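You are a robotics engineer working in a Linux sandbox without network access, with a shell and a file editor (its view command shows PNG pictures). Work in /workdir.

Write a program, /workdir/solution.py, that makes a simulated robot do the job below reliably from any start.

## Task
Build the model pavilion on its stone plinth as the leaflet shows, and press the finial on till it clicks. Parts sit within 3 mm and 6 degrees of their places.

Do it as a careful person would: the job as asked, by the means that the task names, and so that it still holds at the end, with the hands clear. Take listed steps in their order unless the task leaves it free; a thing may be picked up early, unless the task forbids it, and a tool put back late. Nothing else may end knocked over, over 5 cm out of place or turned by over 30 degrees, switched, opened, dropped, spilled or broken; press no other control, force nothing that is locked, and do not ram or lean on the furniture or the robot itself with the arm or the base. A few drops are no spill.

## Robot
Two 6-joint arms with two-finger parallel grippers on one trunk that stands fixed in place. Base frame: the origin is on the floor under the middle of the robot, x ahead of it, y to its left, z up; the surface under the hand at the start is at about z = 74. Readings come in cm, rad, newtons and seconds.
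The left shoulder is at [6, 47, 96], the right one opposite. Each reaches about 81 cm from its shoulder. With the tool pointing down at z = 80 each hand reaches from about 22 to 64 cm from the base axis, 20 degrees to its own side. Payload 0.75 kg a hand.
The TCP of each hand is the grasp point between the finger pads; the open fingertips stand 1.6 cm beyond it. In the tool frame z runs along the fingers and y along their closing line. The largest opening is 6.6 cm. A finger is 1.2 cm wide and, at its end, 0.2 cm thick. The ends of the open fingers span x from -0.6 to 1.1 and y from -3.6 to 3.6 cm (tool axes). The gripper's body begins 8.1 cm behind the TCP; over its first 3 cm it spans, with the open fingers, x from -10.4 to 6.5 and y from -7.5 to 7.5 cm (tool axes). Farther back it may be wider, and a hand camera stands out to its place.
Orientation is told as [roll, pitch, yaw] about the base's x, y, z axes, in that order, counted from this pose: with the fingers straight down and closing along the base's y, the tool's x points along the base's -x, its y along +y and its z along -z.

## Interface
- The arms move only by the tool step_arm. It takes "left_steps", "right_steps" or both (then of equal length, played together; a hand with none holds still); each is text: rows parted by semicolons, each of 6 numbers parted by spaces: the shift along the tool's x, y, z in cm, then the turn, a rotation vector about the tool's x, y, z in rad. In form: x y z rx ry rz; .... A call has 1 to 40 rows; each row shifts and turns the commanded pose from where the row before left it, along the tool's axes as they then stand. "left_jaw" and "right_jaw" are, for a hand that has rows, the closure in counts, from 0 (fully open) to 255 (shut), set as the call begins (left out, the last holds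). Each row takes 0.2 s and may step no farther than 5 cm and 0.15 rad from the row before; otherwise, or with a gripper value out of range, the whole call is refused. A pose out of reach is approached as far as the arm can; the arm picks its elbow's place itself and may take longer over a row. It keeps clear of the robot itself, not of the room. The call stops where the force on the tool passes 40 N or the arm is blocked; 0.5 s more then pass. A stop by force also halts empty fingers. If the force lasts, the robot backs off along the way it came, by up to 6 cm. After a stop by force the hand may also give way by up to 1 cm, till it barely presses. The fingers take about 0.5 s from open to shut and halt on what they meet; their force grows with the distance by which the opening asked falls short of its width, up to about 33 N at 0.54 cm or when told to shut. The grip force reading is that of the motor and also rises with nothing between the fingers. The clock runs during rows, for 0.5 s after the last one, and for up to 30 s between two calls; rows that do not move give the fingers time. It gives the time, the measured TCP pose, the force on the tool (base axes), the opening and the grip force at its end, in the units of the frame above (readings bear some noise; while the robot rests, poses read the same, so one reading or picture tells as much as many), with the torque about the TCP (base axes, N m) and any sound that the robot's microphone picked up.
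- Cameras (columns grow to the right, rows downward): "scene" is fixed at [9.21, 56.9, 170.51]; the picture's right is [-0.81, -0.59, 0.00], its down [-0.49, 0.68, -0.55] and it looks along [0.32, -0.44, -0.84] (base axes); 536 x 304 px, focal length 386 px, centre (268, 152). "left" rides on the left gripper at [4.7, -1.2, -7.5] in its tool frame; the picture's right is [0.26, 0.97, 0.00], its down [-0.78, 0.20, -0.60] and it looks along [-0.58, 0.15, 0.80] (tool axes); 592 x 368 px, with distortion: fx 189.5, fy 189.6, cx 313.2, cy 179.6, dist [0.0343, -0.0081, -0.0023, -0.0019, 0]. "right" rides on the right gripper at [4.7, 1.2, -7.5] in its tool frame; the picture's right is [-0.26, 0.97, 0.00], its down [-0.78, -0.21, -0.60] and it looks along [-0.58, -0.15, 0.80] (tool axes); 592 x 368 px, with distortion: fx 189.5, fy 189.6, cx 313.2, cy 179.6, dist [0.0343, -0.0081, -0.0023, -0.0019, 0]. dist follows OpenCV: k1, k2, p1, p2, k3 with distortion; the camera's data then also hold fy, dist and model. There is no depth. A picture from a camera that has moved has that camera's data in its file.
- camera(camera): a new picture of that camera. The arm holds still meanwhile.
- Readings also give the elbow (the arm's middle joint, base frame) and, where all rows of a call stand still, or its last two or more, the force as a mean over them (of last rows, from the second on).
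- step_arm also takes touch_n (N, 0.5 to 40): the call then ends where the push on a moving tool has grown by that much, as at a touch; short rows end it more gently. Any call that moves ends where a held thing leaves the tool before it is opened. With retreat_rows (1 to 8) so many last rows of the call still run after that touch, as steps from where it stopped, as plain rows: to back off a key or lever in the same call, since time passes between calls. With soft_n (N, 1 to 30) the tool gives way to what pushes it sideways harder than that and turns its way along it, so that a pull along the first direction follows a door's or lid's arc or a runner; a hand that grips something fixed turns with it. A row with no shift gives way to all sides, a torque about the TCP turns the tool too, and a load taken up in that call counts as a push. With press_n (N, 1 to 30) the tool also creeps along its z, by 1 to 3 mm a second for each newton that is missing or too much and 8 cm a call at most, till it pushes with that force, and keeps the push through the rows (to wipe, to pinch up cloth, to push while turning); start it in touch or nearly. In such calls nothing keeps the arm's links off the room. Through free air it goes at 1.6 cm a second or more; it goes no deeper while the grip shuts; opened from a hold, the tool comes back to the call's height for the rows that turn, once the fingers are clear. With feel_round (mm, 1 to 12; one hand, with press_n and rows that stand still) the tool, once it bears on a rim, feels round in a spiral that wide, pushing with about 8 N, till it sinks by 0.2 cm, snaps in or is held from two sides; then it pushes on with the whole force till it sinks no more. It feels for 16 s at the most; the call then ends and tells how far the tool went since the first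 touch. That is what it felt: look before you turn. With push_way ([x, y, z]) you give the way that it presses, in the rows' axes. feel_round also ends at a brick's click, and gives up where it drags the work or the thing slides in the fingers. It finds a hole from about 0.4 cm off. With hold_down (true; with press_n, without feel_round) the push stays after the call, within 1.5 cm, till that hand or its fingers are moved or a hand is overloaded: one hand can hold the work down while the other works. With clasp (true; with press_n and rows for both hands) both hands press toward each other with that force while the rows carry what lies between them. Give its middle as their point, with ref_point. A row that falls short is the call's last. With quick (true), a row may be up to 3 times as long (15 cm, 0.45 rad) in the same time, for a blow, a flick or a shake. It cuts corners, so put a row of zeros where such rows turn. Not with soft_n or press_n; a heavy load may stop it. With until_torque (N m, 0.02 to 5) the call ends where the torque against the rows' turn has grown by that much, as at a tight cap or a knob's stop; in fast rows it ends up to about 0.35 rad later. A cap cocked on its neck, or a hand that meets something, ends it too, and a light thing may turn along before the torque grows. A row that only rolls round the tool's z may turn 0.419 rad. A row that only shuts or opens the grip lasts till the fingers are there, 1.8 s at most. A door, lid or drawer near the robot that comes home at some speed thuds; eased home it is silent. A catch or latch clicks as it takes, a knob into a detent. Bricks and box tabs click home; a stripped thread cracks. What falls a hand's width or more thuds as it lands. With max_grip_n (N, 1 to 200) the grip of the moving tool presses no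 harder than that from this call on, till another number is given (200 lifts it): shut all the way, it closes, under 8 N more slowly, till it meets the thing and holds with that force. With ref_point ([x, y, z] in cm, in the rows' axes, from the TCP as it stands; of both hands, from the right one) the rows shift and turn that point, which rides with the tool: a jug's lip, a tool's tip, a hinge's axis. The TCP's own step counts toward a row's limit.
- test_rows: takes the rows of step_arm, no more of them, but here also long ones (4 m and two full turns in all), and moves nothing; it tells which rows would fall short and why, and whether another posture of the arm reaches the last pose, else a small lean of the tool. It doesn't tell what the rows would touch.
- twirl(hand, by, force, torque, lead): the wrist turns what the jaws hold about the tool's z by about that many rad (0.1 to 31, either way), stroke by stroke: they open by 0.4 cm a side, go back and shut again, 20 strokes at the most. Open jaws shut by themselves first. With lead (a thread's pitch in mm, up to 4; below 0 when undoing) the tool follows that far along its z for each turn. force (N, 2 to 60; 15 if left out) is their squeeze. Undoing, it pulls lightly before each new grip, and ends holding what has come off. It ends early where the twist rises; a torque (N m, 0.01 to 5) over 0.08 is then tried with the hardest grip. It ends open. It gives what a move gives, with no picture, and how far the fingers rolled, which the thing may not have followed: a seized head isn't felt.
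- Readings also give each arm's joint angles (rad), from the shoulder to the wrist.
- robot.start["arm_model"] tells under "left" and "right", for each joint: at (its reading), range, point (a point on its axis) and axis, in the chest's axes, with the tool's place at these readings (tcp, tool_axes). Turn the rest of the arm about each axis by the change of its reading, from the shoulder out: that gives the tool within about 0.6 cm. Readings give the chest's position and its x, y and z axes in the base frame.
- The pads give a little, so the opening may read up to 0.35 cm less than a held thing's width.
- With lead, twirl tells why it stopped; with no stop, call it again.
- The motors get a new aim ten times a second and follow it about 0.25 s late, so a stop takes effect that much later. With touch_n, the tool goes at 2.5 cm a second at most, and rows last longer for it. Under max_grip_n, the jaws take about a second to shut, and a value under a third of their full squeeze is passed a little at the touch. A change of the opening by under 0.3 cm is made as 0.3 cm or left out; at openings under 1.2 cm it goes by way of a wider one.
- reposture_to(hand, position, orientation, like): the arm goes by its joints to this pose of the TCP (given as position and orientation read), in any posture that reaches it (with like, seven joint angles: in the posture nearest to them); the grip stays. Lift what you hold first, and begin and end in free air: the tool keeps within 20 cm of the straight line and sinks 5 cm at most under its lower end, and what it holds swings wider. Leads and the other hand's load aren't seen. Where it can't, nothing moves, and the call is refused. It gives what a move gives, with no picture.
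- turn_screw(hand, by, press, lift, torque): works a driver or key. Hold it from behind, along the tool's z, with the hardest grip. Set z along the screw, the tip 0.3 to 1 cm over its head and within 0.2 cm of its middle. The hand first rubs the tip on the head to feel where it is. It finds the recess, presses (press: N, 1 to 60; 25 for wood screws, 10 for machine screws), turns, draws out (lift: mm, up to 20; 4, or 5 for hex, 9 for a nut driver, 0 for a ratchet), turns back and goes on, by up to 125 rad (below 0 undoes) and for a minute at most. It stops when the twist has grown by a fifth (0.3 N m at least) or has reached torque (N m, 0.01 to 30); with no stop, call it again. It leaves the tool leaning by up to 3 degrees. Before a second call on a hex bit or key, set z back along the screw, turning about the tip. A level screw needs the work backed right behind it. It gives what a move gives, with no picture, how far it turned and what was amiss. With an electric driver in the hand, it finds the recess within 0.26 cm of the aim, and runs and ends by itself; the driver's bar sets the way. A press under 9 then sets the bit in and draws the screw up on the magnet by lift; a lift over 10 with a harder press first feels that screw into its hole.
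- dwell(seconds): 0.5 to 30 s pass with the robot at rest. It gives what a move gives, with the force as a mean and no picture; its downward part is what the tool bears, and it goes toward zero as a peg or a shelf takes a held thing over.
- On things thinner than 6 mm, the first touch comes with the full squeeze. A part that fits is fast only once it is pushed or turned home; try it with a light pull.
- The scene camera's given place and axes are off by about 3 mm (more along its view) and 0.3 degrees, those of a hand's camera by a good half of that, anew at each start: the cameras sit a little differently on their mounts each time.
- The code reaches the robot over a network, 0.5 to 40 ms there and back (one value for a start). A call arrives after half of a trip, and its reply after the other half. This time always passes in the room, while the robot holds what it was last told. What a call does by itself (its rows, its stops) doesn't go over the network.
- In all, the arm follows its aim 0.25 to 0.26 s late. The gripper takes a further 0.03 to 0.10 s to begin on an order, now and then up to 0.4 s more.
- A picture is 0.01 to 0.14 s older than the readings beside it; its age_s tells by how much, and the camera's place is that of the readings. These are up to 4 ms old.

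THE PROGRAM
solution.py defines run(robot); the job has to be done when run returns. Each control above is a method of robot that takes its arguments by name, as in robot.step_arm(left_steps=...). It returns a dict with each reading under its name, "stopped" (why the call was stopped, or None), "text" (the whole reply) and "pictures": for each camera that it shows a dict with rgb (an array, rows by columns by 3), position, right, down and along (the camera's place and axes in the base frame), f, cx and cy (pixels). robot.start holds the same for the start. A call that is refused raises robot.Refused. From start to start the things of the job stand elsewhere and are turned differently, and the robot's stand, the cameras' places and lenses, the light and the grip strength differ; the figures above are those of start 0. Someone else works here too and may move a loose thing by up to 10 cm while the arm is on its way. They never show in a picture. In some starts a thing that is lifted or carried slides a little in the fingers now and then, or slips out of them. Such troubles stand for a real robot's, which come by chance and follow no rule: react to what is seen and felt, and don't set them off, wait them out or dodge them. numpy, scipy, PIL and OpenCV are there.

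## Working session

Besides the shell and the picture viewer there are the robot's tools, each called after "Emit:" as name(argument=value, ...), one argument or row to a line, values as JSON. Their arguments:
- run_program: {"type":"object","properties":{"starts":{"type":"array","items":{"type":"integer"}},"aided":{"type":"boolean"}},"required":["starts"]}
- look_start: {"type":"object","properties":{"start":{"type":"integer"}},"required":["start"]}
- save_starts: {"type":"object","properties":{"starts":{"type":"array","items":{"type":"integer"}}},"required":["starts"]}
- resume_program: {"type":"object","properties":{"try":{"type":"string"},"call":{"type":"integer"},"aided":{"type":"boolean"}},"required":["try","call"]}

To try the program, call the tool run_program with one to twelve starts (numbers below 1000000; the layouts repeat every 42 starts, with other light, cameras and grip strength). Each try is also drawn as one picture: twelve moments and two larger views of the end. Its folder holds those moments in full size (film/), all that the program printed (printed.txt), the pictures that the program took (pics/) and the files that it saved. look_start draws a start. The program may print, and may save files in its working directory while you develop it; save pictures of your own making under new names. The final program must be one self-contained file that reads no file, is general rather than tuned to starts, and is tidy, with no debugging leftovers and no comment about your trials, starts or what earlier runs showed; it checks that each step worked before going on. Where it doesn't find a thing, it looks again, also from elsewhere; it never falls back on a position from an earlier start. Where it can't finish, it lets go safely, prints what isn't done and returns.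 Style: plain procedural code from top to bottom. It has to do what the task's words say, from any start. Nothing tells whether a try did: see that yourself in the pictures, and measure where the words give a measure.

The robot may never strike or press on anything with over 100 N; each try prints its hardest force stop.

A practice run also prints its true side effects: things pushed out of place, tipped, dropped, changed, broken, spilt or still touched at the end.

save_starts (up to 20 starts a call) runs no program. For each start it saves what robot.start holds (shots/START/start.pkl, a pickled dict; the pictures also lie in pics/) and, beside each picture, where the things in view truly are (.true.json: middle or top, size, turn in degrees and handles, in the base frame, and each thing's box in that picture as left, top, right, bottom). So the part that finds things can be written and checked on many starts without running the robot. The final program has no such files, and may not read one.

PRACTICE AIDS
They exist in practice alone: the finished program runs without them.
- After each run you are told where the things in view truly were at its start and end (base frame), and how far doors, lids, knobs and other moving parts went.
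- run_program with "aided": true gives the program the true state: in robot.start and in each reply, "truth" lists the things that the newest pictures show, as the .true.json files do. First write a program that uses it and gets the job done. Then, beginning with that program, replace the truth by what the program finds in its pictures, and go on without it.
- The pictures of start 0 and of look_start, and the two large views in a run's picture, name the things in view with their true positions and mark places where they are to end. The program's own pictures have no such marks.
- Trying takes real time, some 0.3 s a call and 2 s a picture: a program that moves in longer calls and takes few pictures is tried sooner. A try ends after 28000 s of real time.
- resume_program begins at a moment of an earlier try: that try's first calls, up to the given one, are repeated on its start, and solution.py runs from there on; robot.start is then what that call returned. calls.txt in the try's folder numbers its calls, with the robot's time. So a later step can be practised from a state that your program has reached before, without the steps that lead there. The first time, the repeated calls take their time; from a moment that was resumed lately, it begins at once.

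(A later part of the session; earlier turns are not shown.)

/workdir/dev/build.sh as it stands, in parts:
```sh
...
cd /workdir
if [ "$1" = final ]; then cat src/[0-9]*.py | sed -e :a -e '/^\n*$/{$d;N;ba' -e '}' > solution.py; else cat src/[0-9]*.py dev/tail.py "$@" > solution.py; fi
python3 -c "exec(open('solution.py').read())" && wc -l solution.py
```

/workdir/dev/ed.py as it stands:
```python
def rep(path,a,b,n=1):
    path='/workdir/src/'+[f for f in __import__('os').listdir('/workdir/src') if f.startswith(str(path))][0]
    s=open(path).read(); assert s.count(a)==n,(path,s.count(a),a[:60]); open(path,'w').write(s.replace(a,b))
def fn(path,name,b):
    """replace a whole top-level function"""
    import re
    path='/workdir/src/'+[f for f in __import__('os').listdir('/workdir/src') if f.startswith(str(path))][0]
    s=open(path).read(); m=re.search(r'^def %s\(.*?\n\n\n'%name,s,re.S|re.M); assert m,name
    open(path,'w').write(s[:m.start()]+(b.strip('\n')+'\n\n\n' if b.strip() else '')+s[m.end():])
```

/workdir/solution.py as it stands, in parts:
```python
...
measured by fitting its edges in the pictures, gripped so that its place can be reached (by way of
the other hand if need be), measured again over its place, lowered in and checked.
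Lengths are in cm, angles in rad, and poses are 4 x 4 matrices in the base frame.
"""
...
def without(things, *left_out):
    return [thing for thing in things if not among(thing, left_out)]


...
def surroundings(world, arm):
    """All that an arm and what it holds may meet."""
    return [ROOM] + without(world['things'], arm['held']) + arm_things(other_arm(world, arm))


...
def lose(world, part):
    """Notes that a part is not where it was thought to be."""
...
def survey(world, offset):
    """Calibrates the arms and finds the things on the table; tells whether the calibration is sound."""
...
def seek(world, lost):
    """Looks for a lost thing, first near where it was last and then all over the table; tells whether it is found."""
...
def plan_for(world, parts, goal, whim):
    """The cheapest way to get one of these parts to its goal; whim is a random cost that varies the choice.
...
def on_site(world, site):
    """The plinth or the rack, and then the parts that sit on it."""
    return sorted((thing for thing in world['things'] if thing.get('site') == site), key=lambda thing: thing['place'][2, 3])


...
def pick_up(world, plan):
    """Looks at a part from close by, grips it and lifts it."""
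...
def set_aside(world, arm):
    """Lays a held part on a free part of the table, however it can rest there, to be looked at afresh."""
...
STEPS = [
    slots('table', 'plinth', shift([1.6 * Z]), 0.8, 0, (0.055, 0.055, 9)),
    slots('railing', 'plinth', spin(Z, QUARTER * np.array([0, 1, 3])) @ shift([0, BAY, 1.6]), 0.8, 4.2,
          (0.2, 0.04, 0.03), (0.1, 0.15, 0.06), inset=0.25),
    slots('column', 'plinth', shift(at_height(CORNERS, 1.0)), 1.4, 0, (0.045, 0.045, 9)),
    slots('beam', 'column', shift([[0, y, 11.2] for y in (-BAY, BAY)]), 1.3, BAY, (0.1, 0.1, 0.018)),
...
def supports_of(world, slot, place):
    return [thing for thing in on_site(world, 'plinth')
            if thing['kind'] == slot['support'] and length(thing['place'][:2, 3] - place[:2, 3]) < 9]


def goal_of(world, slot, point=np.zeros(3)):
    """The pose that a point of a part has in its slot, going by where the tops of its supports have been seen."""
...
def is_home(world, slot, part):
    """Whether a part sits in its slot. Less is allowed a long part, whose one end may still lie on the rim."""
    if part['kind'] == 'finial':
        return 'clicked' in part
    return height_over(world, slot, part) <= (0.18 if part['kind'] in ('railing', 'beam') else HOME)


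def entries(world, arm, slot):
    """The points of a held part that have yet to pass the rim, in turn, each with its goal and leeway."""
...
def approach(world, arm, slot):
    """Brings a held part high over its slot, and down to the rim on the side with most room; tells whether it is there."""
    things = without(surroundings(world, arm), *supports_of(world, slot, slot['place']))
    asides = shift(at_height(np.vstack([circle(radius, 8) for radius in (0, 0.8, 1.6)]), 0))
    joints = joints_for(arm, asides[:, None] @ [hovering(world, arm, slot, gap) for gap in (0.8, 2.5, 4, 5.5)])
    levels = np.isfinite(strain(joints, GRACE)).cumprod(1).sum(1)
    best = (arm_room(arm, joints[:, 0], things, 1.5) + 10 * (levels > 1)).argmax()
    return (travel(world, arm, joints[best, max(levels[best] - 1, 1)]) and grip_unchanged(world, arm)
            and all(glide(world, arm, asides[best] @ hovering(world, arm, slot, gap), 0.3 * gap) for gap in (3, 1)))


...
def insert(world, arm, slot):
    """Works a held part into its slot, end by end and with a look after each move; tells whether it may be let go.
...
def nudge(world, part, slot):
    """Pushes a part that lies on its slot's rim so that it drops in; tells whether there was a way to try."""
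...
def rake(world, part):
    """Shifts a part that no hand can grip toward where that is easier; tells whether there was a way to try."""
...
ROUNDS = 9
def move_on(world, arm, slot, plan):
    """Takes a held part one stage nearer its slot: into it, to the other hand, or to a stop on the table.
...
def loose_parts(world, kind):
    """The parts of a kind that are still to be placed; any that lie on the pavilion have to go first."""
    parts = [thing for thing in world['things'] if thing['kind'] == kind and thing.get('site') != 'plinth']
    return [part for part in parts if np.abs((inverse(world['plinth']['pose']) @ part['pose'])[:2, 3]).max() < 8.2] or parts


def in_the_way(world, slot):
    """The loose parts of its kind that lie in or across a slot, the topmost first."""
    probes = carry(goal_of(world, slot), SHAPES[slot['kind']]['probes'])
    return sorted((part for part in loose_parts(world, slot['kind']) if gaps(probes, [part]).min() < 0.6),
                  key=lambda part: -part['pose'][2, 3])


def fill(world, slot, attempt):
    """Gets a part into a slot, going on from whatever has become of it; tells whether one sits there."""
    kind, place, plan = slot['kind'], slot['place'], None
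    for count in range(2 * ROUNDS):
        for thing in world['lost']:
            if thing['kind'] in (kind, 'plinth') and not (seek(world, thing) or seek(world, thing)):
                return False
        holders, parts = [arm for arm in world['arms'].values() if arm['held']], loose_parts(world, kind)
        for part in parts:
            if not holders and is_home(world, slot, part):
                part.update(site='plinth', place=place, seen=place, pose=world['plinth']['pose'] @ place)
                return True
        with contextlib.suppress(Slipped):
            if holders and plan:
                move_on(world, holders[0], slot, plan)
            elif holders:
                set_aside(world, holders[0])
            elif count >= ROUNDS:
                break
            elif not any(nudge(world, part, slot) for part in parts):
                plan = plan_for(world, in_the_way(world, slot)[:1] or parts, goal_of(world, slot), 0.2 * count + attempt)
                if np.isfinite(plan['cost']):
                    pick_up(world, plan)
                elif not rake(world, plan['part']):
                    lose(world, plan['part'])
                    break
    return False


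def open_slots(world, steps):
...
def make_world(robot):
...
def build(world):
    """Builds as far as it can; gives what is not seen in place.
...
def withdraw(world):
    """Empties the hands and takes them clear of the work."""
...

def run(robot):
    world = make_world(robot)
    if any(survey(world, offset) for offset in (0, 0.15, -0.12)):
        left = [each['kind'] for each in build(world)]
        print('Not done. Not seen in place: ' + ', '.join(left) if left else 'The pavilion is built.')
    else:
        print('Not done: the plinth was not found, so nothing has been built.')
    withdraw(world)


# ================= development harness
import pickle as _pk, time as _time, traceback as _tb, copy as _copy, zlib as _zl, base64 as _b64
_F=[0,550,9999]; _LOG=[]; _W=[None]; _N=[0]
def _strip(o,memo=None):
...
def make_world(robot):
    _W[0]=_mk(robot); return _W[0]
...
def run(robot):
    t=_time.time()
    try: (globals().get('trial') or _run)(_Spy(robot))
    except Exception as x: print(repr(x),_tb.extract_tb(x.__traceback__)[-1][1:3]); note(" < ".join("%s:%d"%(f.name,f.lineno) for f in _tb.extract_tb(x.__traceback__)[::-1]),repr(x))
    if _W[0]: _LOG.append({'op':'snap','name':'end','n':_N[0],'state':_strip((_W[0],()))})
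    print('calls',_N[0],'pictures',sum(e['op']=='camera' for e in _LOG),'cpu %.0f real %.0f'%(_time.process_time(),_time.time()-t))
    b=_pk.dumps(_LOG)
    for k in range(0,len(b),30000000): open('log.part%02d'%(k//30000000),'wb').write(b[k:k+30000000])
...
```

```bash
cd /workdir/src; cat 20_solids.py 30_parts.py 40_vision.py
```

```text
# ---------------------------------------------------------------- shapes

COLOURS = ('red', 'green', 'yellow', 'stone', 'tan', 'gold', 'black')
CREASE, ROUND, RIM = range(3)


def square(half_x, half_y=None):
    return np.array([[1, 1], [-1, 1], [-1, -1], [1, -1]]) * [half_x, half_y or half_x]


def circle(radius, corners=24):
    angles = np.arange(corners) * 2 * np.pi / corners
    return radius * np.c_[np.cos(angles), np.sin(angles)]


def at_height(polygon, z):
    return np.c_[polygon, np.full(len(polygon), z)]


def edge_samples(start, end, face_a, face_b, sort, colour, rough):
    """Rows of: point, direction, the normals of both faces, sort, colour, and the model's roughness."""
    count = max(1, round(length(end - start) / max(0.3, length(end - start) / 24)))
    return [np.r_[start + (end - start) * (k + 0.5) / count, unit(end - start), face_a, face_b,
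                  sort, COLOURS.index(colour), rough] for k in range(count)]


def solid(colour, points, rough=0.0):
    """The convex body around these points, with its faces and samples of its edges."""
    hull = ConvexHull(points)
    edges = []
    for a, (corners, neighbours) in enumerate(zip(hull.simplices, hull.neighbors)):
        for k, b in enumerate(neighbours):
            face_a, face_b = hull.equations[a, :3], hull.equations[b, :3]
            if a < b and face_a @ face_b < 0.9999:
                start, end = points[np.delete(corners, k)]
                edges += edge_samples(start, end, face_a, face_b, ROUND if face_a @ face_b > 0.6 else CREASE,
                                      colour, rough)
    return {'colour': colour, 'points': points[hull.vertices], 'edges': np.array(edges),
            'faces': np.unique(hull.equations.round(6), axis=0)}


def prism(colour, polygon, bottom, top, rough=0.0):
    return solid(colour, np.r_[at_height(polygon, bottom), at_height(polygon, top)], rough)


def turned(colour, profile, rough=0.0):
    """A convex body of revolution from (height, radius) pairs."""
    return solid(colour, np.vstack([at_height(circle(radius), z) for z, radius in profile]), rough)


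def rim(colour, polygon, z, facing=1, sort=RIM):
    """Samples of the edge of an opening in a level face; one that is not dark inside counts as a crease."""
    corners = at_height(polygon, z)
    return [row for start, end in zip(corners, np.roll(corners, -1, 0))
            for row in edge_samples(start, end, facing * Z, unit(np.cross(Z, end - start)), sort, colour, 0.0)]


def body_gaps(body, points):
    """How far points lie outside a convex body, at least."""
    box = length(np.maximum(np.maximum(body['points'].min(0) - points, points - body['points'].max(0)), 0))
    planes = (points @ body['faces'][:, :3].T + body['faces'][:, 3]).max(-1)
    return np.where(planes > 0, np.maximum(planes, box), planes)


def thinned(points, spacing):
    return points[np.unique((points / spacing).round(), axis=0, return_index=True)[1]]


def shape(solids, rims=(), edges=None):
    """A thing made of convex bodies, with the edges that show on its outside."""
    if edges is None:
        edges = np.vstack([body['edges'] for body in solids])
    for face, next_face in ((6, 9), (9, 6)):
        beside = edges[:, :3] + 0.02 * edges[:, face:face + 3] - 0.01 * edges[:, next_face:next_face + 3]
        edges = edges[np.min([body_gaps(body, beside) for body in solids], 0) >= 0]
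    points = np.vstack([body['points'] for body in solids])
    middle = (points.min(0) + points.max(0)) / 2
    return {'solids': solids, 'edges': np.vstack([edges, *rims]), 'points': points, 'middle': middle,
            'radius': length(points - middle).max(),
            'probes': thinned(np.vstack([points] + [body['edges'][:, :3] for body in solids]), 1.2)}


def gaps(points, things, far=6.0):
    """How far points lie outside these things, up to far."""
    flat = points.reshape(-1, 3)
    gap = (np.zeros(points.shape[:-1]) + far).ravel()
    squares = (flat ** 2).sum(1)
    for thing in things:
        middle = middle_of(thing)
        near = np.flatnonzero(squares - 2 * flat @ middle + middle @ middle < (gap + thing['shape']['radius']) ** 2)
        local = (flat[near] - thing['pose'][:3, 3]) @ thing['pose'][:3, :3]
        for body in thing['shape']['solids'] if len(near) else ():
            gap[near] = np.minimum(gap[near], body_gaps(body, local))
    return gap.reshape(points.shape[:-1])


# ---------------------------------------------------------------- the kit

BAY = 5.5
CORNERS = square(BAY)


def eaves(half, z, lift):
    """Samples of a roof's four eaves, which curve up toward the corners."""
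    along = np.linspace(-0.9, 0.9, 25)
    line = np.c_[np.full(25, half), half * along, z + lift * np.abs(along) ** 3]
    return [edge_samples(start, end, 0.05 * turn[:3, 0] + Z, 0.05 * turn[:3, 0] - Z, ROUND, 'yellow', 0.04)[0]
            for turn in spin(Z, QUARTER * np.arange(4))
            for start, end in zip(carry(turn, line), carry(turn, line[1:]))]


def roof(lug, board, sections, lift, crown, rims=()):
    """A roof from the half widths of its lug and board, (height, half width) pairs of its slopes, and its crown."""
    (eave, half), (ridge, _) = sections[0], sections[-1]
    bodies = [prism('green', square(lug), 0, 0.7, 0.1), prism('red', square(board), 0.7, eave), *crown]
    slopes = [solid('yellow', np.r_[at_height(square(wide), low), at_height(square(narrow), high)])
              for (low, wide), (high, narrow) in zip(sections, sections[1:])]
    edges = np.vstack([body['edges'] for body in bodies])
    return shape(bodies + slopes, [*rims, eaves(half, eave, lift)], edges[(edges[:, 2] < eave - 0.1) | (edges[:, 2] > ridge + 0.3)])


SHAPES = {
    'plinth': shape([prism('stone', square(8.2), 0, 2.4), prism('stone', square(2.8, 0.55) - [0, 8.75], 0, 1.6, 0.1),
                     prism('stone', square(2.8, 1.1) - [0, 9.3], 0, 0.8, 0.1)],
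                    [rim('stone', opening, 2.4) for opening in
                     [circle(1.045), square(4.25, 0.35) + [0, BAY], square(0.35, 4.25) + [BAY, 0],
                      square(0.35, 4.25) - [BAY, 0], *(circle(0.845, 16) + corner for corner in CORNERS)]]),
    'leaflet': shape([solid('stone', np.r_[at_height(square(21.2, 0.4), 0),
                                           at_height(square(21.2, 0.4) + [0, 14.7], 25.7)], 0.5)]),
    'rack': shape([prism('tan', square(5.4, 12), 0, 1.8, 0.05)]),
    'table': shape([turned('stone', [(0, 0.92), (0.1, 1.0), (1.35, 1.0), (2.25, 0.7)]),
                    turned('stone', [(2.25, 0.7), (3.05, 1.25)], 0.1), prism('stone', circle(1.88), 3.05, 3.85)]),
    'railing': shape([prism('red', square(4.18, 0.3), 0, 1.5), prism('red', square(4.15, 0.24), 1.5, 3.5),
                      prism('red', square(4.18, 0.3), 3.5, 4.2)]),
    'column': shape([prism('red', circle(0.8), 0, 10.2), turned('tan', [(10.2, 0.345), (11.34, 0.345), (11.5, 0.21)])]),
    'beam': shape([*(prism('gold', square(0.01, 0.62) + [x, 0], 0.17, 1.23, 0.1) for x in (-7.595, 7.595)),
                   prism('green', square(7.585, 0.8), 0, 0.68), prism('green', square(4.635, 0.8), 0, 1.39),
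                   *(prism('green', square(0.61, 0.8) + [x, 0], 0, 1.39) for x in (-6.975, 6.975))],
                  [rim('green', circle(0.433, 16) + [x, 0], z, facing)
                   for x in (-BAY, BAY) for z, facing in ((0.68, 1), (0, -1))]),
    'large roof': roof(4.6, 8.74, [(1.19, 8.75), (2.2, 5.5), (3.9, 2.55)], 0.84, [prism('green', square(2.57), 3.6, 5.2)],
                       [rim('green', square(2.15), 5.2, sort=CREASE)]),
    'lantern': shape([prism('red', square(2.02), 0, 0.75), prism('red', square(2.09), 0.75, 3.8)],
                     [rim('red', square(1.77), 3.8, sort=CREASE)]),
    'small roof': roof(1.7, 5.17, [(1.1, 5.18), (1.9, 3.0), (3.2, 1.0)], 0.56,
                       [prism('green', circle(1.16), 3.0, 4.5), turned('tan', [(4.5, 0.34), (5.22, 0.34), (5.4, 0.21)])]),
    'finial': shape([turned('gold', [(0, 0.88), (0.39, 1.145), (1.26, 1.145), (1.93, 0.47)]),
                     turned('gold', [(1.93, 0.47), (2.27, 0.665), (2.57, 0.665), (3.49, 0.05)])],
                    [rim('gold', circle(0.38, 12), 0, -1)]),
}
IN_RACK = ([('column', shift([x, y, 0.5])) for x in (-2.8, 2.8) for y in (4.0, 9.6)]
           + [('railing', shift([0, y, 1.0])) for y in (-1.15, -5.65, -10.15)])
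BULK = {'column': SHAPES['column']['solids'][0], 'railing': SHAPES['railing']}
SHAPES['rackful'] = shape(SHAPES['rack']['solids'] + [solid('red', carry(place, BULK[kind]['points'])) for kind, place in IN_RACK])


def make_thing(kind, pose):
    return {'kind': kind, 'shape': SHAPES[kind], 'pose': pose}


def middle_of(thing):
    return thing['pose'][:3, :3] @ thing['shape']['middle'] + thing['pose'][:3, 3]


def among(thing, things):
    return any(thing is other for other in things)


def without(things, *left_out):
    return [thing for thing in things if not among(thing, left_out)]


def rests(kind, turns):
    """The poses in which a thing, turned in each of these ways, lies with its middle over the table's origin."""
    poses = np.array([turn @ shift(-SHAPES[kind]['middle']) for turn in turns])
    poses[:, 2, 3] += TABLE_Z - carry(poses, SHAPES[kind]['points'])[..., 2].min(1)
    return poses


UPRIGHT, ON_SIDE, OVERTURNED = spin(X, QUARTER * np.arange(3))
RESTING = {kind: spin(X, np.radians(tilts)) for kind, tilts in {
    'table': (0, 70, 180), 'railing': (0, 90), 'column': (0, 90), 'beam': (0,), 'large roof': (0,),
    'lantern': (0, 90), 'small roof': (0,), 'finial': (0, 90), 'plinth': (0,), 'rackful': (0,), 'leaflet': (0,)}.items()}
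LOOK_ALIKES = {kind: shift(height * Z) @ turns @ shift(-height * Z) for kind, height, turns in (
    ('plinth', 0, spin(Z, QUARTER * np.arange(4))),
    ('table', 2.3, [UPRIGHT, OVERTURNED]),
    ('railing', 2.1, [UPRIGHT, OVERTURNED]),
    ('column', 5.1, [UPRIGHT, OVERTURNED]),
    ('beam', 0.7, spin(X, QUARTER * np.arange(4))),
    ('lantern', 1.9, np.r_[spin(X, QUARTER * np.arange(4)), spin(Y, [-QUARTER, QUARTER])]),
    ('finial', 1.1, spin(Y, np.arange(6) * np.pi / 3)))}
OPENINGS = {  # points in notches, between bars and on panes, and the sides from which they show
    'railing': np.array([[[x, 0, z], side] for x in np.linspace(-3.5, 3.5, 29) for z in (2.8, 3.05) for side in (Y, -Y)]),
    'beam': np.array([[[end + x, y, 1.3], side] for end in (-BAY, BAY) for x in (-0.4, 0, 0.4) for y in (-0.7, 0.7)
                      for side in (Y, -Y)]),
    'lantern': np.array([[2.09 * side + along * np.cross(Z, side) + 2.95 * Z, side]
                         for along in (-1.1, -0.37, 0.37, 1.1) for side in (X, Y, -X, -Y)])}


# ---------------------------------------------------------------- the hands

FINGER_SECTIONS = np.array([  # z, x from, x to, y from and y to, counted from the fingertip's inner edge
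    [1.6, -0.15, 0.87, 0.0, 0.2], [-4.2, -2.2, 2.2, 0.45, 2.2], [-5.0, -2.5, 3.0, 0.5, 2.4],
    [-6.2, -2.5, 3.0, 0.6, 2.5], [-8.0, -2.0, 2.0, 0.6, 2.5]])
FINGER = [np.array([[x, y, z] for z, *spans in pair for x in spans[:2] for y in spans[2:]])
          for pair in zip(FINGER_SECTIONS, FINGER_SECTIONS[1:])]
SHAPES['finger'] = shape([solid('black', corners) for corners in FINGER])
SHAPES['far finger'] = shape([solid('black', corners * [1, -1, 1]) for corners in FINGER])
SHAPES['palm'] = shape([prism('black', square(2.6, 7.5), -10.2, -7), prism('black', square(3.4), -23, -10),
                        prism('black', square(4, 2.3) - [7, 0], -13.6, -8.4),
                        prism('black', square(2, 2.5) + [4.5, 0], -11, -8)])
SHAPES['forearm'] = shape([prism('black', square(3.2), 0, FOREARM)])
SHAPES['room'] = shape([prism('black', square(120), 0, TABLE_Z), prism('black', square(20, 64) - [2.7, 0], 0, 84.5),
                        prism('black', square(20, 80) + [99, 0], 0, 90),
                        *(prism('black', circle(radius, 8) + place[:2], 84, top)
                          for place in SHOULDER.values() for radius, top in ((10.5, 88.5), (7, 100)))])
SHAPES['unseen'] = shape([prism('black', square(120), 0, TABLE_Z + 12)])
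ROOM = make_thing('room', np.eye(4))
PALM_BALLS = np.array([[x, y, -8.9, 2.6] for x in (-1, 1) for y in (-5.8, -2.9, 0, 2.9, 5.8)]
                      + [[x, y, z, radius] for x, z, radius in ((-8.4, -11, 3.3), (4.9, -8.8, 2.1)) for y in (-1, 1)]
                      + [[0, 0, z, 4.6] for z in (-13, -16.5, -20)] + [[-5, 0, -12, 2.2]])


def hand_balls(opening):
    """Centres, in the tool frame, and radii of balls that cover a hand, more amply toward the wrist."""
    balls = []
    for z in (1.48, 1.0, 0.3, -0.6, -1.6, -2.8, -4.2, -5.6):
        back, front, inner, outer = (np.interp(-z, -FINGER_SECTIONS[:, 0], span) for span in FINGER_SECTIONS.T[1:])
        radius = (outer - inner) / 2
        balls += [[x, side * (inner + outer) / 2, z, radius + inner, side / 2]
                  for x in np.linspace(back + radius, front - radius, 3) for side in (1, -1)]
    balls = np.r_[balls, np.pad(PALM_BALLS, ((0, 0), (0, 1)))]
    return balls[:, :3] + np.multiply.outer(opening, np.outer(balls[:, 4], Y)), balls[:, 3]


def hand_things(tool, opening):
    return [make_thing('finger', tool @ shift(Y * opening / 2)), make_thing('far finger', tool @ shift(-Y * opening / 2)),
            make_thing('palm', tool)]


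def elbow_pose(arm, joints):
    waist, shoulder, elbow = np.moveaxis(joints + arm['errors'][:6], -1, 0)[:3]
    return (shift(SHOULDER[arm['hand']]) @ spin(Z, waist) @ spin(Y, shoulder + ELBOW_OFFSET) @ shift(UPPER_ARM * Z)
            @ spin(Y, elbow - ELBOW_OFFSET))


def arm_things(arm, joints=None):
    """An arm's hand and forearm, as things that are in the way."""
    joints = arm['joints'] if joints is None else joints
    return hand_things(tool_pose(arm, joints), arm['width']) + [make_thing('forearm', elbow_pose(arm, joints))]


# ---------------------------------------------------------------- pictures

def project(view, points):
    """Pixel places of points, and whether they lie in the picture."""
    local = (points - view['pose'][:3, 3]) @ view['pose'][:3, :3]
    depth = np.maximum(local[..., 2], 0.2)
    x, y = local[..., 0] / depth, local[..., 1] / depth
    k1, k2, p1, p2 = view['distortion'][:4]
    spread = np.minimum(x * x + y * y, 4.0)
    gain = 1 + k1 * spread + k2 * spread ** 2
    near_x, near_y = np.clip(x, -2, 2), np.clip(y, -2, 2)
    bent = np.stack([x * gain + 2 * p1 * near_x * near_y + p2 * (spread + 2 * near_x ** 2),
                     y * gain + 2 * p2 * near_x * near_y + p1 * (spread + 2 * near_y ** 2)], -1)
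    pixels = bent * view['focal'] + view['centre']
    return pixels, (local[..., 2] > 1) & ((pixels > 2) & (pixels < view['size'] - 3)).all(-1)


def sample(image, pixels):
    """The image, from 0 to 1, at a two-dimensional array of pixel places."""
    values = cv2.remap(image, pixels.astype(np.float32), None, cv2.INTER_LINEAR, borderMode=cv2.BORDER_REPLICATE)
    return values / np.float32(np.iinfo(image.dtype).max)


def lens(picture):
    return {'focal': np.array([picture['f'], picture.get('fy', picture['f'])]),
            'centre': np.array([picture['cx'], picture['cy']]) - 0.5,
            'distortion': np.array(picture.get('dist', np.zeros(5))),
            'size': np.array(picture['rgb'].shape[1::-1])}


def silhouette(view, things):
    """The pixels that these things cover, and a little more."""
    mask = np.zeros(view['size'][::-1], np.uint8)
    for thing in things:
        for body in thing['shape']['solids']:
            points = carry(thing['pose'], body['points'])
            if ((points - view['pose'][:3, 3]) @ view['pose'][:3, 2]).max() > 1:
                cv2.fillConvexPoly(mask, cv2.convexHull(project(view, points)[0].round().astype(np.int32)), 255)
    return cv2.dilate(mask, np.ones((7, 7), np.uint8))


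def colours_in(picture):
    """A picture in linear light, with a map for each colour of how much each pixel has it."""
    light = (picture['rgb'].astype(np.float32) / 255) ** 2.2
    red, green, blue = np.moveaxis(np.log(cv2.GaussianBlur(light, (0, 0), 0.6) + 0.002), -1, 0)
    warm, golden = red - green, green - blue
    wood = (warm > 0.45) & (warm < 1.1) & (np.abs(golden - warm) < 0.3)
    level, cast = np.median([green[wood], (golden - warm)[wood]], 1) if wood.sum() > 2000 else (np.log(0.1), 0)
    bright = green - level
    maps = [ramp(warm - 0.5 * golden, 0.65, 1.15),
            ramp(-warm, 0.1, 0.6) * ramp(golden, -0.15, 0.1),
            ramp(golden - 0.5 * warm, 0.7, 1.15) * ramp(warm, -0.15, 0.05),
            ramp(-warm, -0.5, -0.3) * ramp(warm, -0.45, -0.25) * ramp(-golden, -1.0, -0.75) * ramp(bright, -0.3, 0.5),
            ramp(warm, 0.2, 0.35) * ramp(-warm, -1.2, -0.9) * ramp(warm - golden, -0.8, -0.5) * ramp(bright, 0.1, 0.7),
            ramp(golden - warm - cast, 0.15, 0.85) * ramp(warm, -0.15, 0.0)]
    return {'light': np.uint16(light * 65535), 'maps': np.uint8(np.array(maps) * 255)}


def in_sight(view, points):
    """Pixel places of points, and whether they lie in the picture and clear of the hand's own fingers."""
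    pixels, shown = project(view, points)
    column, row = np.moveaxis(np.clip(pixels, 0, view['size'] - 1).astype(int), -1, 0)
    return pixels, shown & (view['blind'][row, column] == 0)


def first_hits(eye, points, things):
    """For rays from eye to points: how far along they first meet a thing (1 at the point), and its colour."""
    reach, colour = np.full(len(points), np.inf), np.full(len(points), -1)
    ways = unit(points - eye)
    for thing in things:
        middle = middle_of(thing) - eye
        near = np.flatnonzero(middle @ middle - np.maximum(ways @ middle, 0) ** 2 < thing['shape']['radius'] ** 2)
        if len(near) == 0:
            continue
        start = (eye - thing['pose'][:3, 3]) @ thing['pose'][:3, :3]
        rays = (points[near] - eye) @ thing['pose'][:3, :3]
        for body in thing['shape']['solids']:
            slope = rays @ body['faces'][:, :3].T + 1e-12
            crossing = -(body['faces'][:, :3] @ start + body['faces'][:, 3]) / slope
            enter = np.where(slope < 0, crossing, 0).max(1)
            hit = (enter < np.where(slope > 0, crossing, np.inf).min(1)) & (enter < reach[near])
            reach[near[hit]] = enter[hit]
            colour[near[hit]] = COLOURS.index(body['colour'])
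    return reach, colour


def outline(view, thing, scene):
    """The samples of a thing's edges that this view should show, with their outward normals in the picture."""
    edges, pose, eye = thing['shape']['edges'], thing['pose'], view['pose'][:3, 3]
    points = carry(pose, edges[:, :3])
    along, face_a, face_b = (edges[:, k:k + 3] @ pose[:3, :3].T for k in (3, 6, 9))
    sort, colour = edges[:, 12].astype(int), edges[:, 13].astype(int)
    toward, distance = unit(eye - points), length(eye - points)
    front_a, front_b = dot(toward, face_a), dot(toward, face_b)
    border = (sort != RIM) & (front_a * front_b < 0)
    glossy = (sort == CREASE) & (np.maximum(front_a, front_b) < 0.3)
    pixels, shown = in_sight(view, points)
    shown &= border | ((sort == RIM) & (front_a > 0.25)) | ((sort == CREASE) & (np.minimum(front_a, front_b) > 0.2))
    keep = np.flatnonzero(shown)
    zoom = np.maximum(7 / distance[keep], 1)
    scale = zoom * distance[keep] / view['focal'][0]
    outward = np.where((sort == RIM)[:, None], face_b, face_a + face_b)[keep]
    across = unit(np.cross(along[keep], toward[keep]))
    step = across * np.where(dot(across, outward) < 0, -scale, scale)[:, None]
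    reach, met = first_hits(eye, np.vstack([points[keep] + k * step for k in (-1, 0.3, 2.5)]), scene + view['blockers'])
    gap = (reach - 1).reshape(3, -1) * distance[keep]
    own, _, beyond = met.reshape(3, -1)
    free = (gap.min(0) > -0.5 - 8 * scale) & (gap[1] > -0.05 - 1.5 * scale) & (own == colour[keep])
    run = unit(project(view, points[keep] + 0.01 * along[keep])[0] - pixels[keep])
    normals = np.c_[run[:, 1], -run[:, 0]]
    normals *= np.sign(dot(project(view, points[keep] + step)[0] - pixels[keep], normals))[:, None]
    found = {'points': points[keep], 'pixels': pixels[keep], 'normals': normals, 'zoom': zoom, 'colour': colour[keep],
             'rim': sort[keep] == RIM, 'border': border[keep] & (beyond != colour[keep]),
             'faint': border[keep] & (beyond == colour[keep]) & (gap[2] > 0.3),
             'rough': (edges[keep, 14] + 0.1 * glossy[keep]) / scale, 'index': keep}
    return {name: values[free] for name, values in found.items()}


def match_edges(view, edges, span):
    """Looks up to span pixels to both sides of each edge sample; gives the offsets and which are sound."""
    count = len(edges['pixels'])
    if count == 0 or span == 0:
        return np.zeros(count), edges['border'] | edges['rim'] | edges['faint']
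    steps = np.arange(-span - 4, span + 4.01, 0.5)
    places = edges['pixels'][:, None] + edges['normals'][:, None] * np.outer(edges['zoom'], steps)[..., None]
    sideways = (edges['normals'][:, ::-1] * [0.8, -0.8])[:, None]
    light = sum(sample(view['light'], places + k * sideways) for k in (-1, 0, 1)) / 3
    member = np.stack([sample(colour_map, places) for colour_map in view['maps']])[edges['colour'], np.arange(count)]
    shade = np.log(light.sum(2) + 0.01)
    member, shade = cv2.blur(member, (3, 1)), cv2.blur(shade, (3, 1))
    inner, outer = np.roll(member, 3, 1), np.roll(member, -3, 1)
    darker = np.roll(shade, 3, 1) - np.roll(shade, -3, 1)
    crease = 2 * np.minimum(np.abs(darker), 0.45) * np.minimum(inner, outer) * (edges['faint'][:, None] | (span <= 3))
    score = np.where(edges['border'][:, None], inner - outer,
                     np.where(edges['rim'][:, None], np.tanh(1.5 * darker) * (0.5 + inner / 2), crease))
    score = score * (np.abs(steps) <= span + 0.5) * (sample(view['blind'], places) < 0.5)
    best = (score - 0.2 * np.abs(steps) / span).argmax(1)
    rows = np.arange(count)
    contrast = light[rows, np.maximum(best - 4, 0)] - light[rows, np.minimum(best + 4, len(steps) - 1)]
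    slope = ((np.roll(light, 1, 1) - np.roll(light, -1, 1)) * contrast[:, None]).sum(2)
    shiny = edges['border'] & (edges['colour'] == COLOURS.index('gold'))
    slope[shiny] = -np.gradient(member, axis=1)[shiny]
    slope = cv2.GaussianBlur(slope, (5, 1), 1.0)
    peak = np.where(np.abs(np.arange(len(steps)) - best[:, None]) <= 3, slope, -np.inf).argmax(1)
    peak = np.clip(peak, 1, len(steps) - 2)
    before, top, after = slope[rows, peak - 1], slope[rows, peak], slope[rows, peak + 1]
    offsets = steps[peak] + 0.25 * np.clip((before - after) / np.minimum(before - 2 * top + after, -1e-12), -2, 2)
    return offsets, (score[rows, best] > 0.3) & (top >= np.maximum(before, after))


def leverage(view, edges, origin):
    """By how many pixels each edge sample moves outward with a step of its thing about origin, and of the view."""
    points = edges['points']
    moved = project(view, points + 0.001 * np.eye(3)[:, None])[0] - edges['pixels']
    pull = (dot(moved, edges['normals']) / edges['zoom']).T / 0.001
    return np.c_[pull, np.cross(points - origin, pull), -pull, np.cross(view['pose'][:3, 3] - points, pull)]


def evidence(edges, rows, weight):
    """The normal matrix of these rows, less what a common shift or swelling of the edges would explain."""
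    common = np.c_[0.1 * edges['normals'], 0.3 * edges['border'], 0.3 * edges['rim']]
    shared = (common.T * weight) @ rows
    return (rows.T * weight) @ rows - shared.T @ np.linalg.solve((common.T * weight) @ common + np.eye(4), shared)


def slack_at(slack, offset):
    """The same slack, told for a point that lies at offset."""
    return np.r_[slack[:3] + np.cross(slack[3:].T, offset).T, slack[3:]]


def freedom(thing, groups, point):
    """How the step of a thing about point follows from the steps of all groups, in units of their slack."""
    return np.hstack([slack_at(slack, point - members[0]['pose'][:3, 3]) if among(thing, members) else 0 * slack
                      for members, slack in groups])


def members_of(groups):
    return list({id(thing): thing for members, _ in groups for thing in members}.values())


def fit(views, groups, scene, spans, view_slack, start=0.0):
    """Moves rigid groups of things, and the views, till the things' edges lie on those in the pictures.

    A group is (things, slack): slack is a 6 x 6 matrix whose columns are the steps by which the group
    may be off, about the origin of its first thing. view_slack tells the same of each camera as six figures.
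    The search begins at the steps in start. Gives the steps taken, in units of their slack, and their
    information matrix; a span of 0 only foretells it.
    """
    things = members_of(groups)
    groups = groups + [([view], np.diag(row)) for view, row in zip(views, np.broadcast_to(view_slack, (len(views), 6)))]
    first = [mover['pose'] for mover in things + views]
    freedoms = [freedom(mover, groups, pose[:3, 3]) for mover, pose in zip(things + views, first)]

    def move(steps):
        for mover, pose, free in zip(things + views, first, freedoms):
            mover['pose'] = nudged(pose, free @ steps)
        return steps

    total = move(np.zeros(6 * len(groups)) + start)
    for span in spans:
        blocks = []
        for (v, view), (t, thing) in itertools.product(enumerate(views, len(things)), enumerate(things)):
            edges = outline(view, thing, scene)
            offsets, sound = match_edges(view, edges, span)
            if sound.any():
                free = np.r_[freedoms[t], freedoms[v]]
                index = np.flatnonzero(free.any(0))
                blocks.append((edges, np.c_[leverage(view, edges, thing['pose'][:3, 3]) @ free[:, index], offsets],
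                               sound / ((0.15 + 0.15 * (span or 2)) ** 2 + edges['rough'] ** 2), np.r_[index, -1]))
        step = np.zeros(len(total))
        for softness in (6, 3, 2, 1.5, 1.5) if span else (1,):
            normal = np.zeros((len(total) + 1,) * 2)
            for edges, rows, weight, index in blocks:
                miss = rows @ np.r_[step, -1][index]
                normal[np.ix_(index, index)] += evidence(edges, rows, weight / (1 + weight * (miss / softness) ** 2) ** 2)
            step = np.linalg.solve(normal[:-1, :-1] + np.eye(len(total)), normal[:-1, -1] - total)
        total = move(total + step)
    return total.reshape(-1, 6), normal[:-1, :-1]


def tally(views, things, scene):
    """How many samples of these things' borders and rims the views show where they should be, and of how many."""
    good = count = 0
    for view, thing in itertools.product(views, things):
        edges = outline(view, thing, scene)
        offsets, sound = match_edges(view, edges, 3)
        telling = (edges['border'] + edges['rim'] + 0.3 * edges['faint']) / (1 + 5 * (edges['colour'] == COLOURS.index('tan')))
        good += telling @ (sound & (np.abs(offsets) < 1 + edges['rough']))
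        count += telling.sum()
    return good, count


def agreement(views, thing, scene, least=12):
    """The share of a thing's outline, of least samples or more, that the views show where it should be."""
    good, count = tally(views, [thing], scene)
    return good / max(count, least)
```

```bash
cd /workdir/dev; cat > /tmp/e.py <<'EOF'
from ed import *
rep(80,'''    things = without(surroundings(world, arm), *supports_of(world, slot, slot['place']))
    asides''','''    if not entries(world, arm, slot):
        return True
    things = without(surroundings(world, arm), *supports_of(world, slot, slot['place']))
    asides''')
fn(90,'fill','''def fill(world, slot, attempt):
    """Gets a part into a slot, going on from whatever has become of it; tells whether one sits there."""
    kind, place, plan = slot['kind'], slot['place'], None
    for count in range(2 * ROUNDS):
        with contextlib.suppress(Slipped):
            for thing in world['lost']:
                if thing['kind'] in (kind, 'plinth') and not (seek(world, thing) or seek(world, thing)):
                    return False
            holders, parts = [arm for arm in world['arms'].values() if arm['held']], loose_parts(world, kind)
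            for part in parts:
                if not holders and is_home(world, slot, part):
                    part.update(site='plinth', place=place, seen=place, pose=world['plinth']['pose'] @ place)
                    return True
            if holders and plan:
                move_on(world, holders[0], slot, plan)
            elif holders:
                set_aside(world, holders[0])
            elif count >= ROUNDS:
                break
            elif not any(nudge(world, part, slot) for part in parts):
                choice = in_the_way(world, slot)[:1] or parts
                plan = plan_for(world, choice, goal_of(world, slot), 0.2 * count + attempt)
                if np.isfinite(plan['cost']):
                    pick_up(world, plan)
                elif not rake(world, plan['part']):
                    lose(world, plan['part'])
                    break
    return False
''')
fn(90,'run','''def run(robot):
    world = make_world(robot)
    try:
        if any(survey(world, offset) for offset in (0, 0.15, -0.12)):
            left = [each['kind'] for each in build(world)]
            print('Not done. Not seen in place: ' + ', '.join(left) if left else 'The pavilion is built.')
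        else:
            print('Not done: the plinth, the leaflet or the rack was not found, so nothing has been built.')
    except (robot.Refused, Slipped, ValueError, IndexError) as error:
        seated, wanted = len(on_site(world, 'plinth')[1:]), sum(map(len, STEPS))
        print(f'Not done: the work broke off ({error!r}) with {seated} of {wanted} parts in place.')
    withdraw(world)
''')
rep(10,'''the other hand if need be), measured again over its place, lowered in and checked.
''','''the other hand if need be), measured again over its place, lowered in and checked. A part that has
been moved or dropped is sought again, and each storey is looked over before the next is begun.
''')
EOF
python3 -c "import sys; sys.path.insert(0,'.'); exec(open('/tmp/e.py').read())"
sed -i "s#cat src/\[0-9\]\*.py | sed -e :a#cat src/[0-9]*.py | grep -Ev '^ *note\\\\(' | sed -e :a#" build.sh; cat build.sh; ./build.sh final; grep -n "note" ../solution.py; awk 'length>120{print NR": "length}' ../solution.py | wc -l;  awk 'length>120' ../solution.py; python3 -m pyflakes ../solution.py; tail -22 ../solution.py
```

```text
#!/bin/bash
# build.sh [extra files]: development build; build.sh final: clean build
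cd /workdir
if [ "$1" = final ]; then cat src/[0-9]*.py | grep -Ev '^ *note\(' | sed -e :a -e '/^\n*$/{$d;N;ba' -e '}' > solution.py; else cat src/[0-9]*.py dev/tail.py "$@" > solution.py; fi
python3 -c "exec(open('solution.py').read())" && wc -l solution.py
2327 solution.py
44
    return shape(bodies + slopes, [*rims, eaves(half, eave, lift)], edges[(edges[:, 2] < eave - 0.1) | (edges[:, 2] > ridge + 0.3)])
    'large roof': roof(4.6, 8.74, [(1.19, 8.75), (2.2, 5.5), (3.9, 2.55)], 0.84, [prism('green', square(2.57), 3.6, 5.2)],
                       [prism('green', circle(1.16), 3.0, 4.5), turned('tan', [(4.5, 0.34), (5.22, 0.34), (5.4, 0.21)])]),
SHAPES['rackful'] = shape(SHAPES['rack']['solids'] + [solid('red', carry(place, BULK[kind]['points'])) for kind, place in IN_RACK])
    'lantern': (0, 90), 'small roof': (0,), 'finial': (0, 90), 'plinth': (0,), 'rackful': (0,), 'leaflet': (0,)}.items()}
    'railing': np.array([[[x, 0, z], side] for x in np.linspace(-3.5, 3.5, 29) for z in (2.8, 3.05) for side in (Y, -Y)]),
    return [make_thing('finger', tool @ shift(Y * opening / 2)), make_thing('far finger', tool @ shift(-Y * opening / 2)),
                normal[np.ix_(index, index)] += evidence(edges, rows, weight / (1 + weight * (miss / softness) ** 2) ** 2)
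        telling = (edges['border'] + edges['rim'] + 0.3 * edges['faint']) / (1 + 5 * (edges['colour'] == COLOURS.index('tan')))
            way = np.r_[np.linspace(ends[0], leaving[plain[count][0]], 3), np.linspace(arriving[plain[count][1]], goal, 3)]
    """Moves an arm by its joints to a posture; if it is to be alone, the other arm first makes way unless it holds a part."""
    """Moves a tool along a straight line to a pose, and corrects it unless it is held up; tells whether it got there."""
    """Forces a frame riding on the tool one way, ever harder, till it has gone that far, strays or a held part clicks."""
    """For a grid of points: how much of each colour the views show there, beside masked things and before known ones."""
    return -np.min([body_gaps(body, points) for body in SHAPES[kind]['solids'] if body['colour'] == main_colour(kind)], 0)
        return carry(inverse(rest), within), np.array([[x, 2 if abs(x) > 22 else -3, 0.3] for x in np.arange(-27, 28, 1.5)])
        trials += [(shift(-volume['low'] * Z) @ yaw @ rest, *marks) for yaw in YAWS if kind != 'leaflet' or yaw[0, 1] > 0.7]
    """The poses on the plinth in which the outline of the model's table, of the same stone, best follows changes of shade."""
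    volume = colour_volume(views, around(last, reach, max(10, last[2] - TABLE_Z + 3) if reach < 20 else 8), masked, known)
    'beam': (1.6, 2, np.array([roll @ shift([x, 0, 1]) for roll in LOOK_ALIKES['beam'] for x in (-7, -3.7, 0, 3.7, 7)])),
        room[able] = np.minimum(room[able], np.where(strain(joints, grace) < np.inf, arm_room(empty, joints, things, 1), -1))
    picks = [(part, hand, pick_costs(world, arms[hand], part, variants) + world['random'].uniform(0, whim, variants.shape[:2]))
            holds = {hand: np.array([hold_costs(arms[hand], kind, stop, variants, things).min(0) for stop in plan['stops']])
    return sorted((thing for thing in world['things'] if thing.get('site') == site), key=lambda thing: thing['place'][2, 3])
    """Measures the first thing of these groups; where it does not show it is lost, unless a search has just confirmed it.
    """Comes up to a part and grips it; backs off if the fingers are blocked or do not find it as wide as it should be."""
    """Brings a hand near its grasp and measures the part from there; tells whether it lies much as it was thought to."""
    if not still_there(world, arm, [([part], SEATED)] + site_groups(world, 'rack') if 'site' in part else [([part], LYING)]):
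    if not (travel(world, arm, joints_for(arm, shift(3 * Z) @ pose @ inverse(arm['grip']))) and grip_unchanged(world, arm)):
    """Brings a held part high over its slot, and down to the rim on the side with most room; tells whether it is there."""
    """Brings the other hand's camera to where it best shows a part at its slot, out of the worker's way to a tool pose."""
        supports = [freedom(thing, groups, goal[:3, 3]) for thing in supports_of(world, slot, slot['place'] @ shift(point))]
        rows += list(weighing(goal, slot['leeways'][0], 0.5, 1).T @ (freedom(part, groups, goal[:3, 3]) - np.mean(supports, 0)))
        _, information = fit([dict(own), view_from(world, watcher, joints)], groups, world['things'], (0,), 4 * VIEW_SLACK)
            lower(world, arm, arm['grip'] @ shift(point), aside @ goal, leeway, slot['depth'], floor, lean_under(world, slot))
    if not (approach(world, arm, aim) and watch(world, arm, goal_of(world, aim) @ inverse(arm['grip']), in_hand(arm), aim)):
    """The pose, in its own frame, at which a beam or railing on its slot's rim has to be pushed; None if that cannot help."""
    """Ways to shift a lying part: the fingertips' start, their stroke, how far they are pressed down, and the pose left.
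            costs = cost + np.maximum(tool_costs(arm, tools, 0, others + [part]), tool_costs(arm, shift(stroke) @ tools, 0, others))
    costs = tool_costs(arm, plinth['pose'] @ walls[:, None] @ inverse(frames), opening, [ROOM] + without(world['things'], plinth))
    if not (np.isfinite(costs.min()) and travel(world, arm, joints_for(arm, plinth['pose'] @ grasp @ BACKED_OFF), WIDE_OPEN)
    return [part for part in parts if np.abs((inverse(world['plinth']['pose']) @ part['pose'])[:2, 3]).max() < 8.2] or parts
                plan = plan_for(world, in_the_way(world, slot)[:1] or parts, goal_of(world, slot), 0.2 * count + attempt)
        if (fresh or part['kind'] not in ('beam', 'lantern')) and (share < 0.3 or max(length(offset[:3, 3]), lift) > HOME):
    return amiss


def withdraw(world):
    """Empties the hands and takes them clear of the work."""
    for arm in world['arms'].values():
        if arm['held']:
            with contextlib.suppress(Slipped):
                set_aside(world, arm)
    for arm in world['arms'].values():
        with contextlib.suppress(Slipped):
            park(world, arm)


def run(robot):
    world = make_world(robot)
    if any(survey(world, offset) for offset in (0, 0.15, -0.12)):
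        left = [each['kind'] for each in build(world)]
        print('Not done. Not seen in place: ' + ', '.join(left) if left else 'The pavilion is built.')
    else:
        print('Not done: the plinth was not found, so nothing has been built.')
    withdraw(world)Traceback (most recent call last):
  File "<string>", line 1, in <module>
    import sys; sys.path.insert(0,'.'); exec(open('/tmp/e.py').read())
                                        ~~~~^^^^^^^^^^^^^^^^^^^^^^^^^^
  File "<string>", line 7, in <module>
  File "/workdir/dev/ed.py", line 8, in fn
    s=open(path).read(); m=re.search(r'^def %s\(.*?\n\n\n'%name,s,re.S|re.M); assert m,name
                                                                                     ^
AssertionError: fill
python3.13: No module named pyflakes
```

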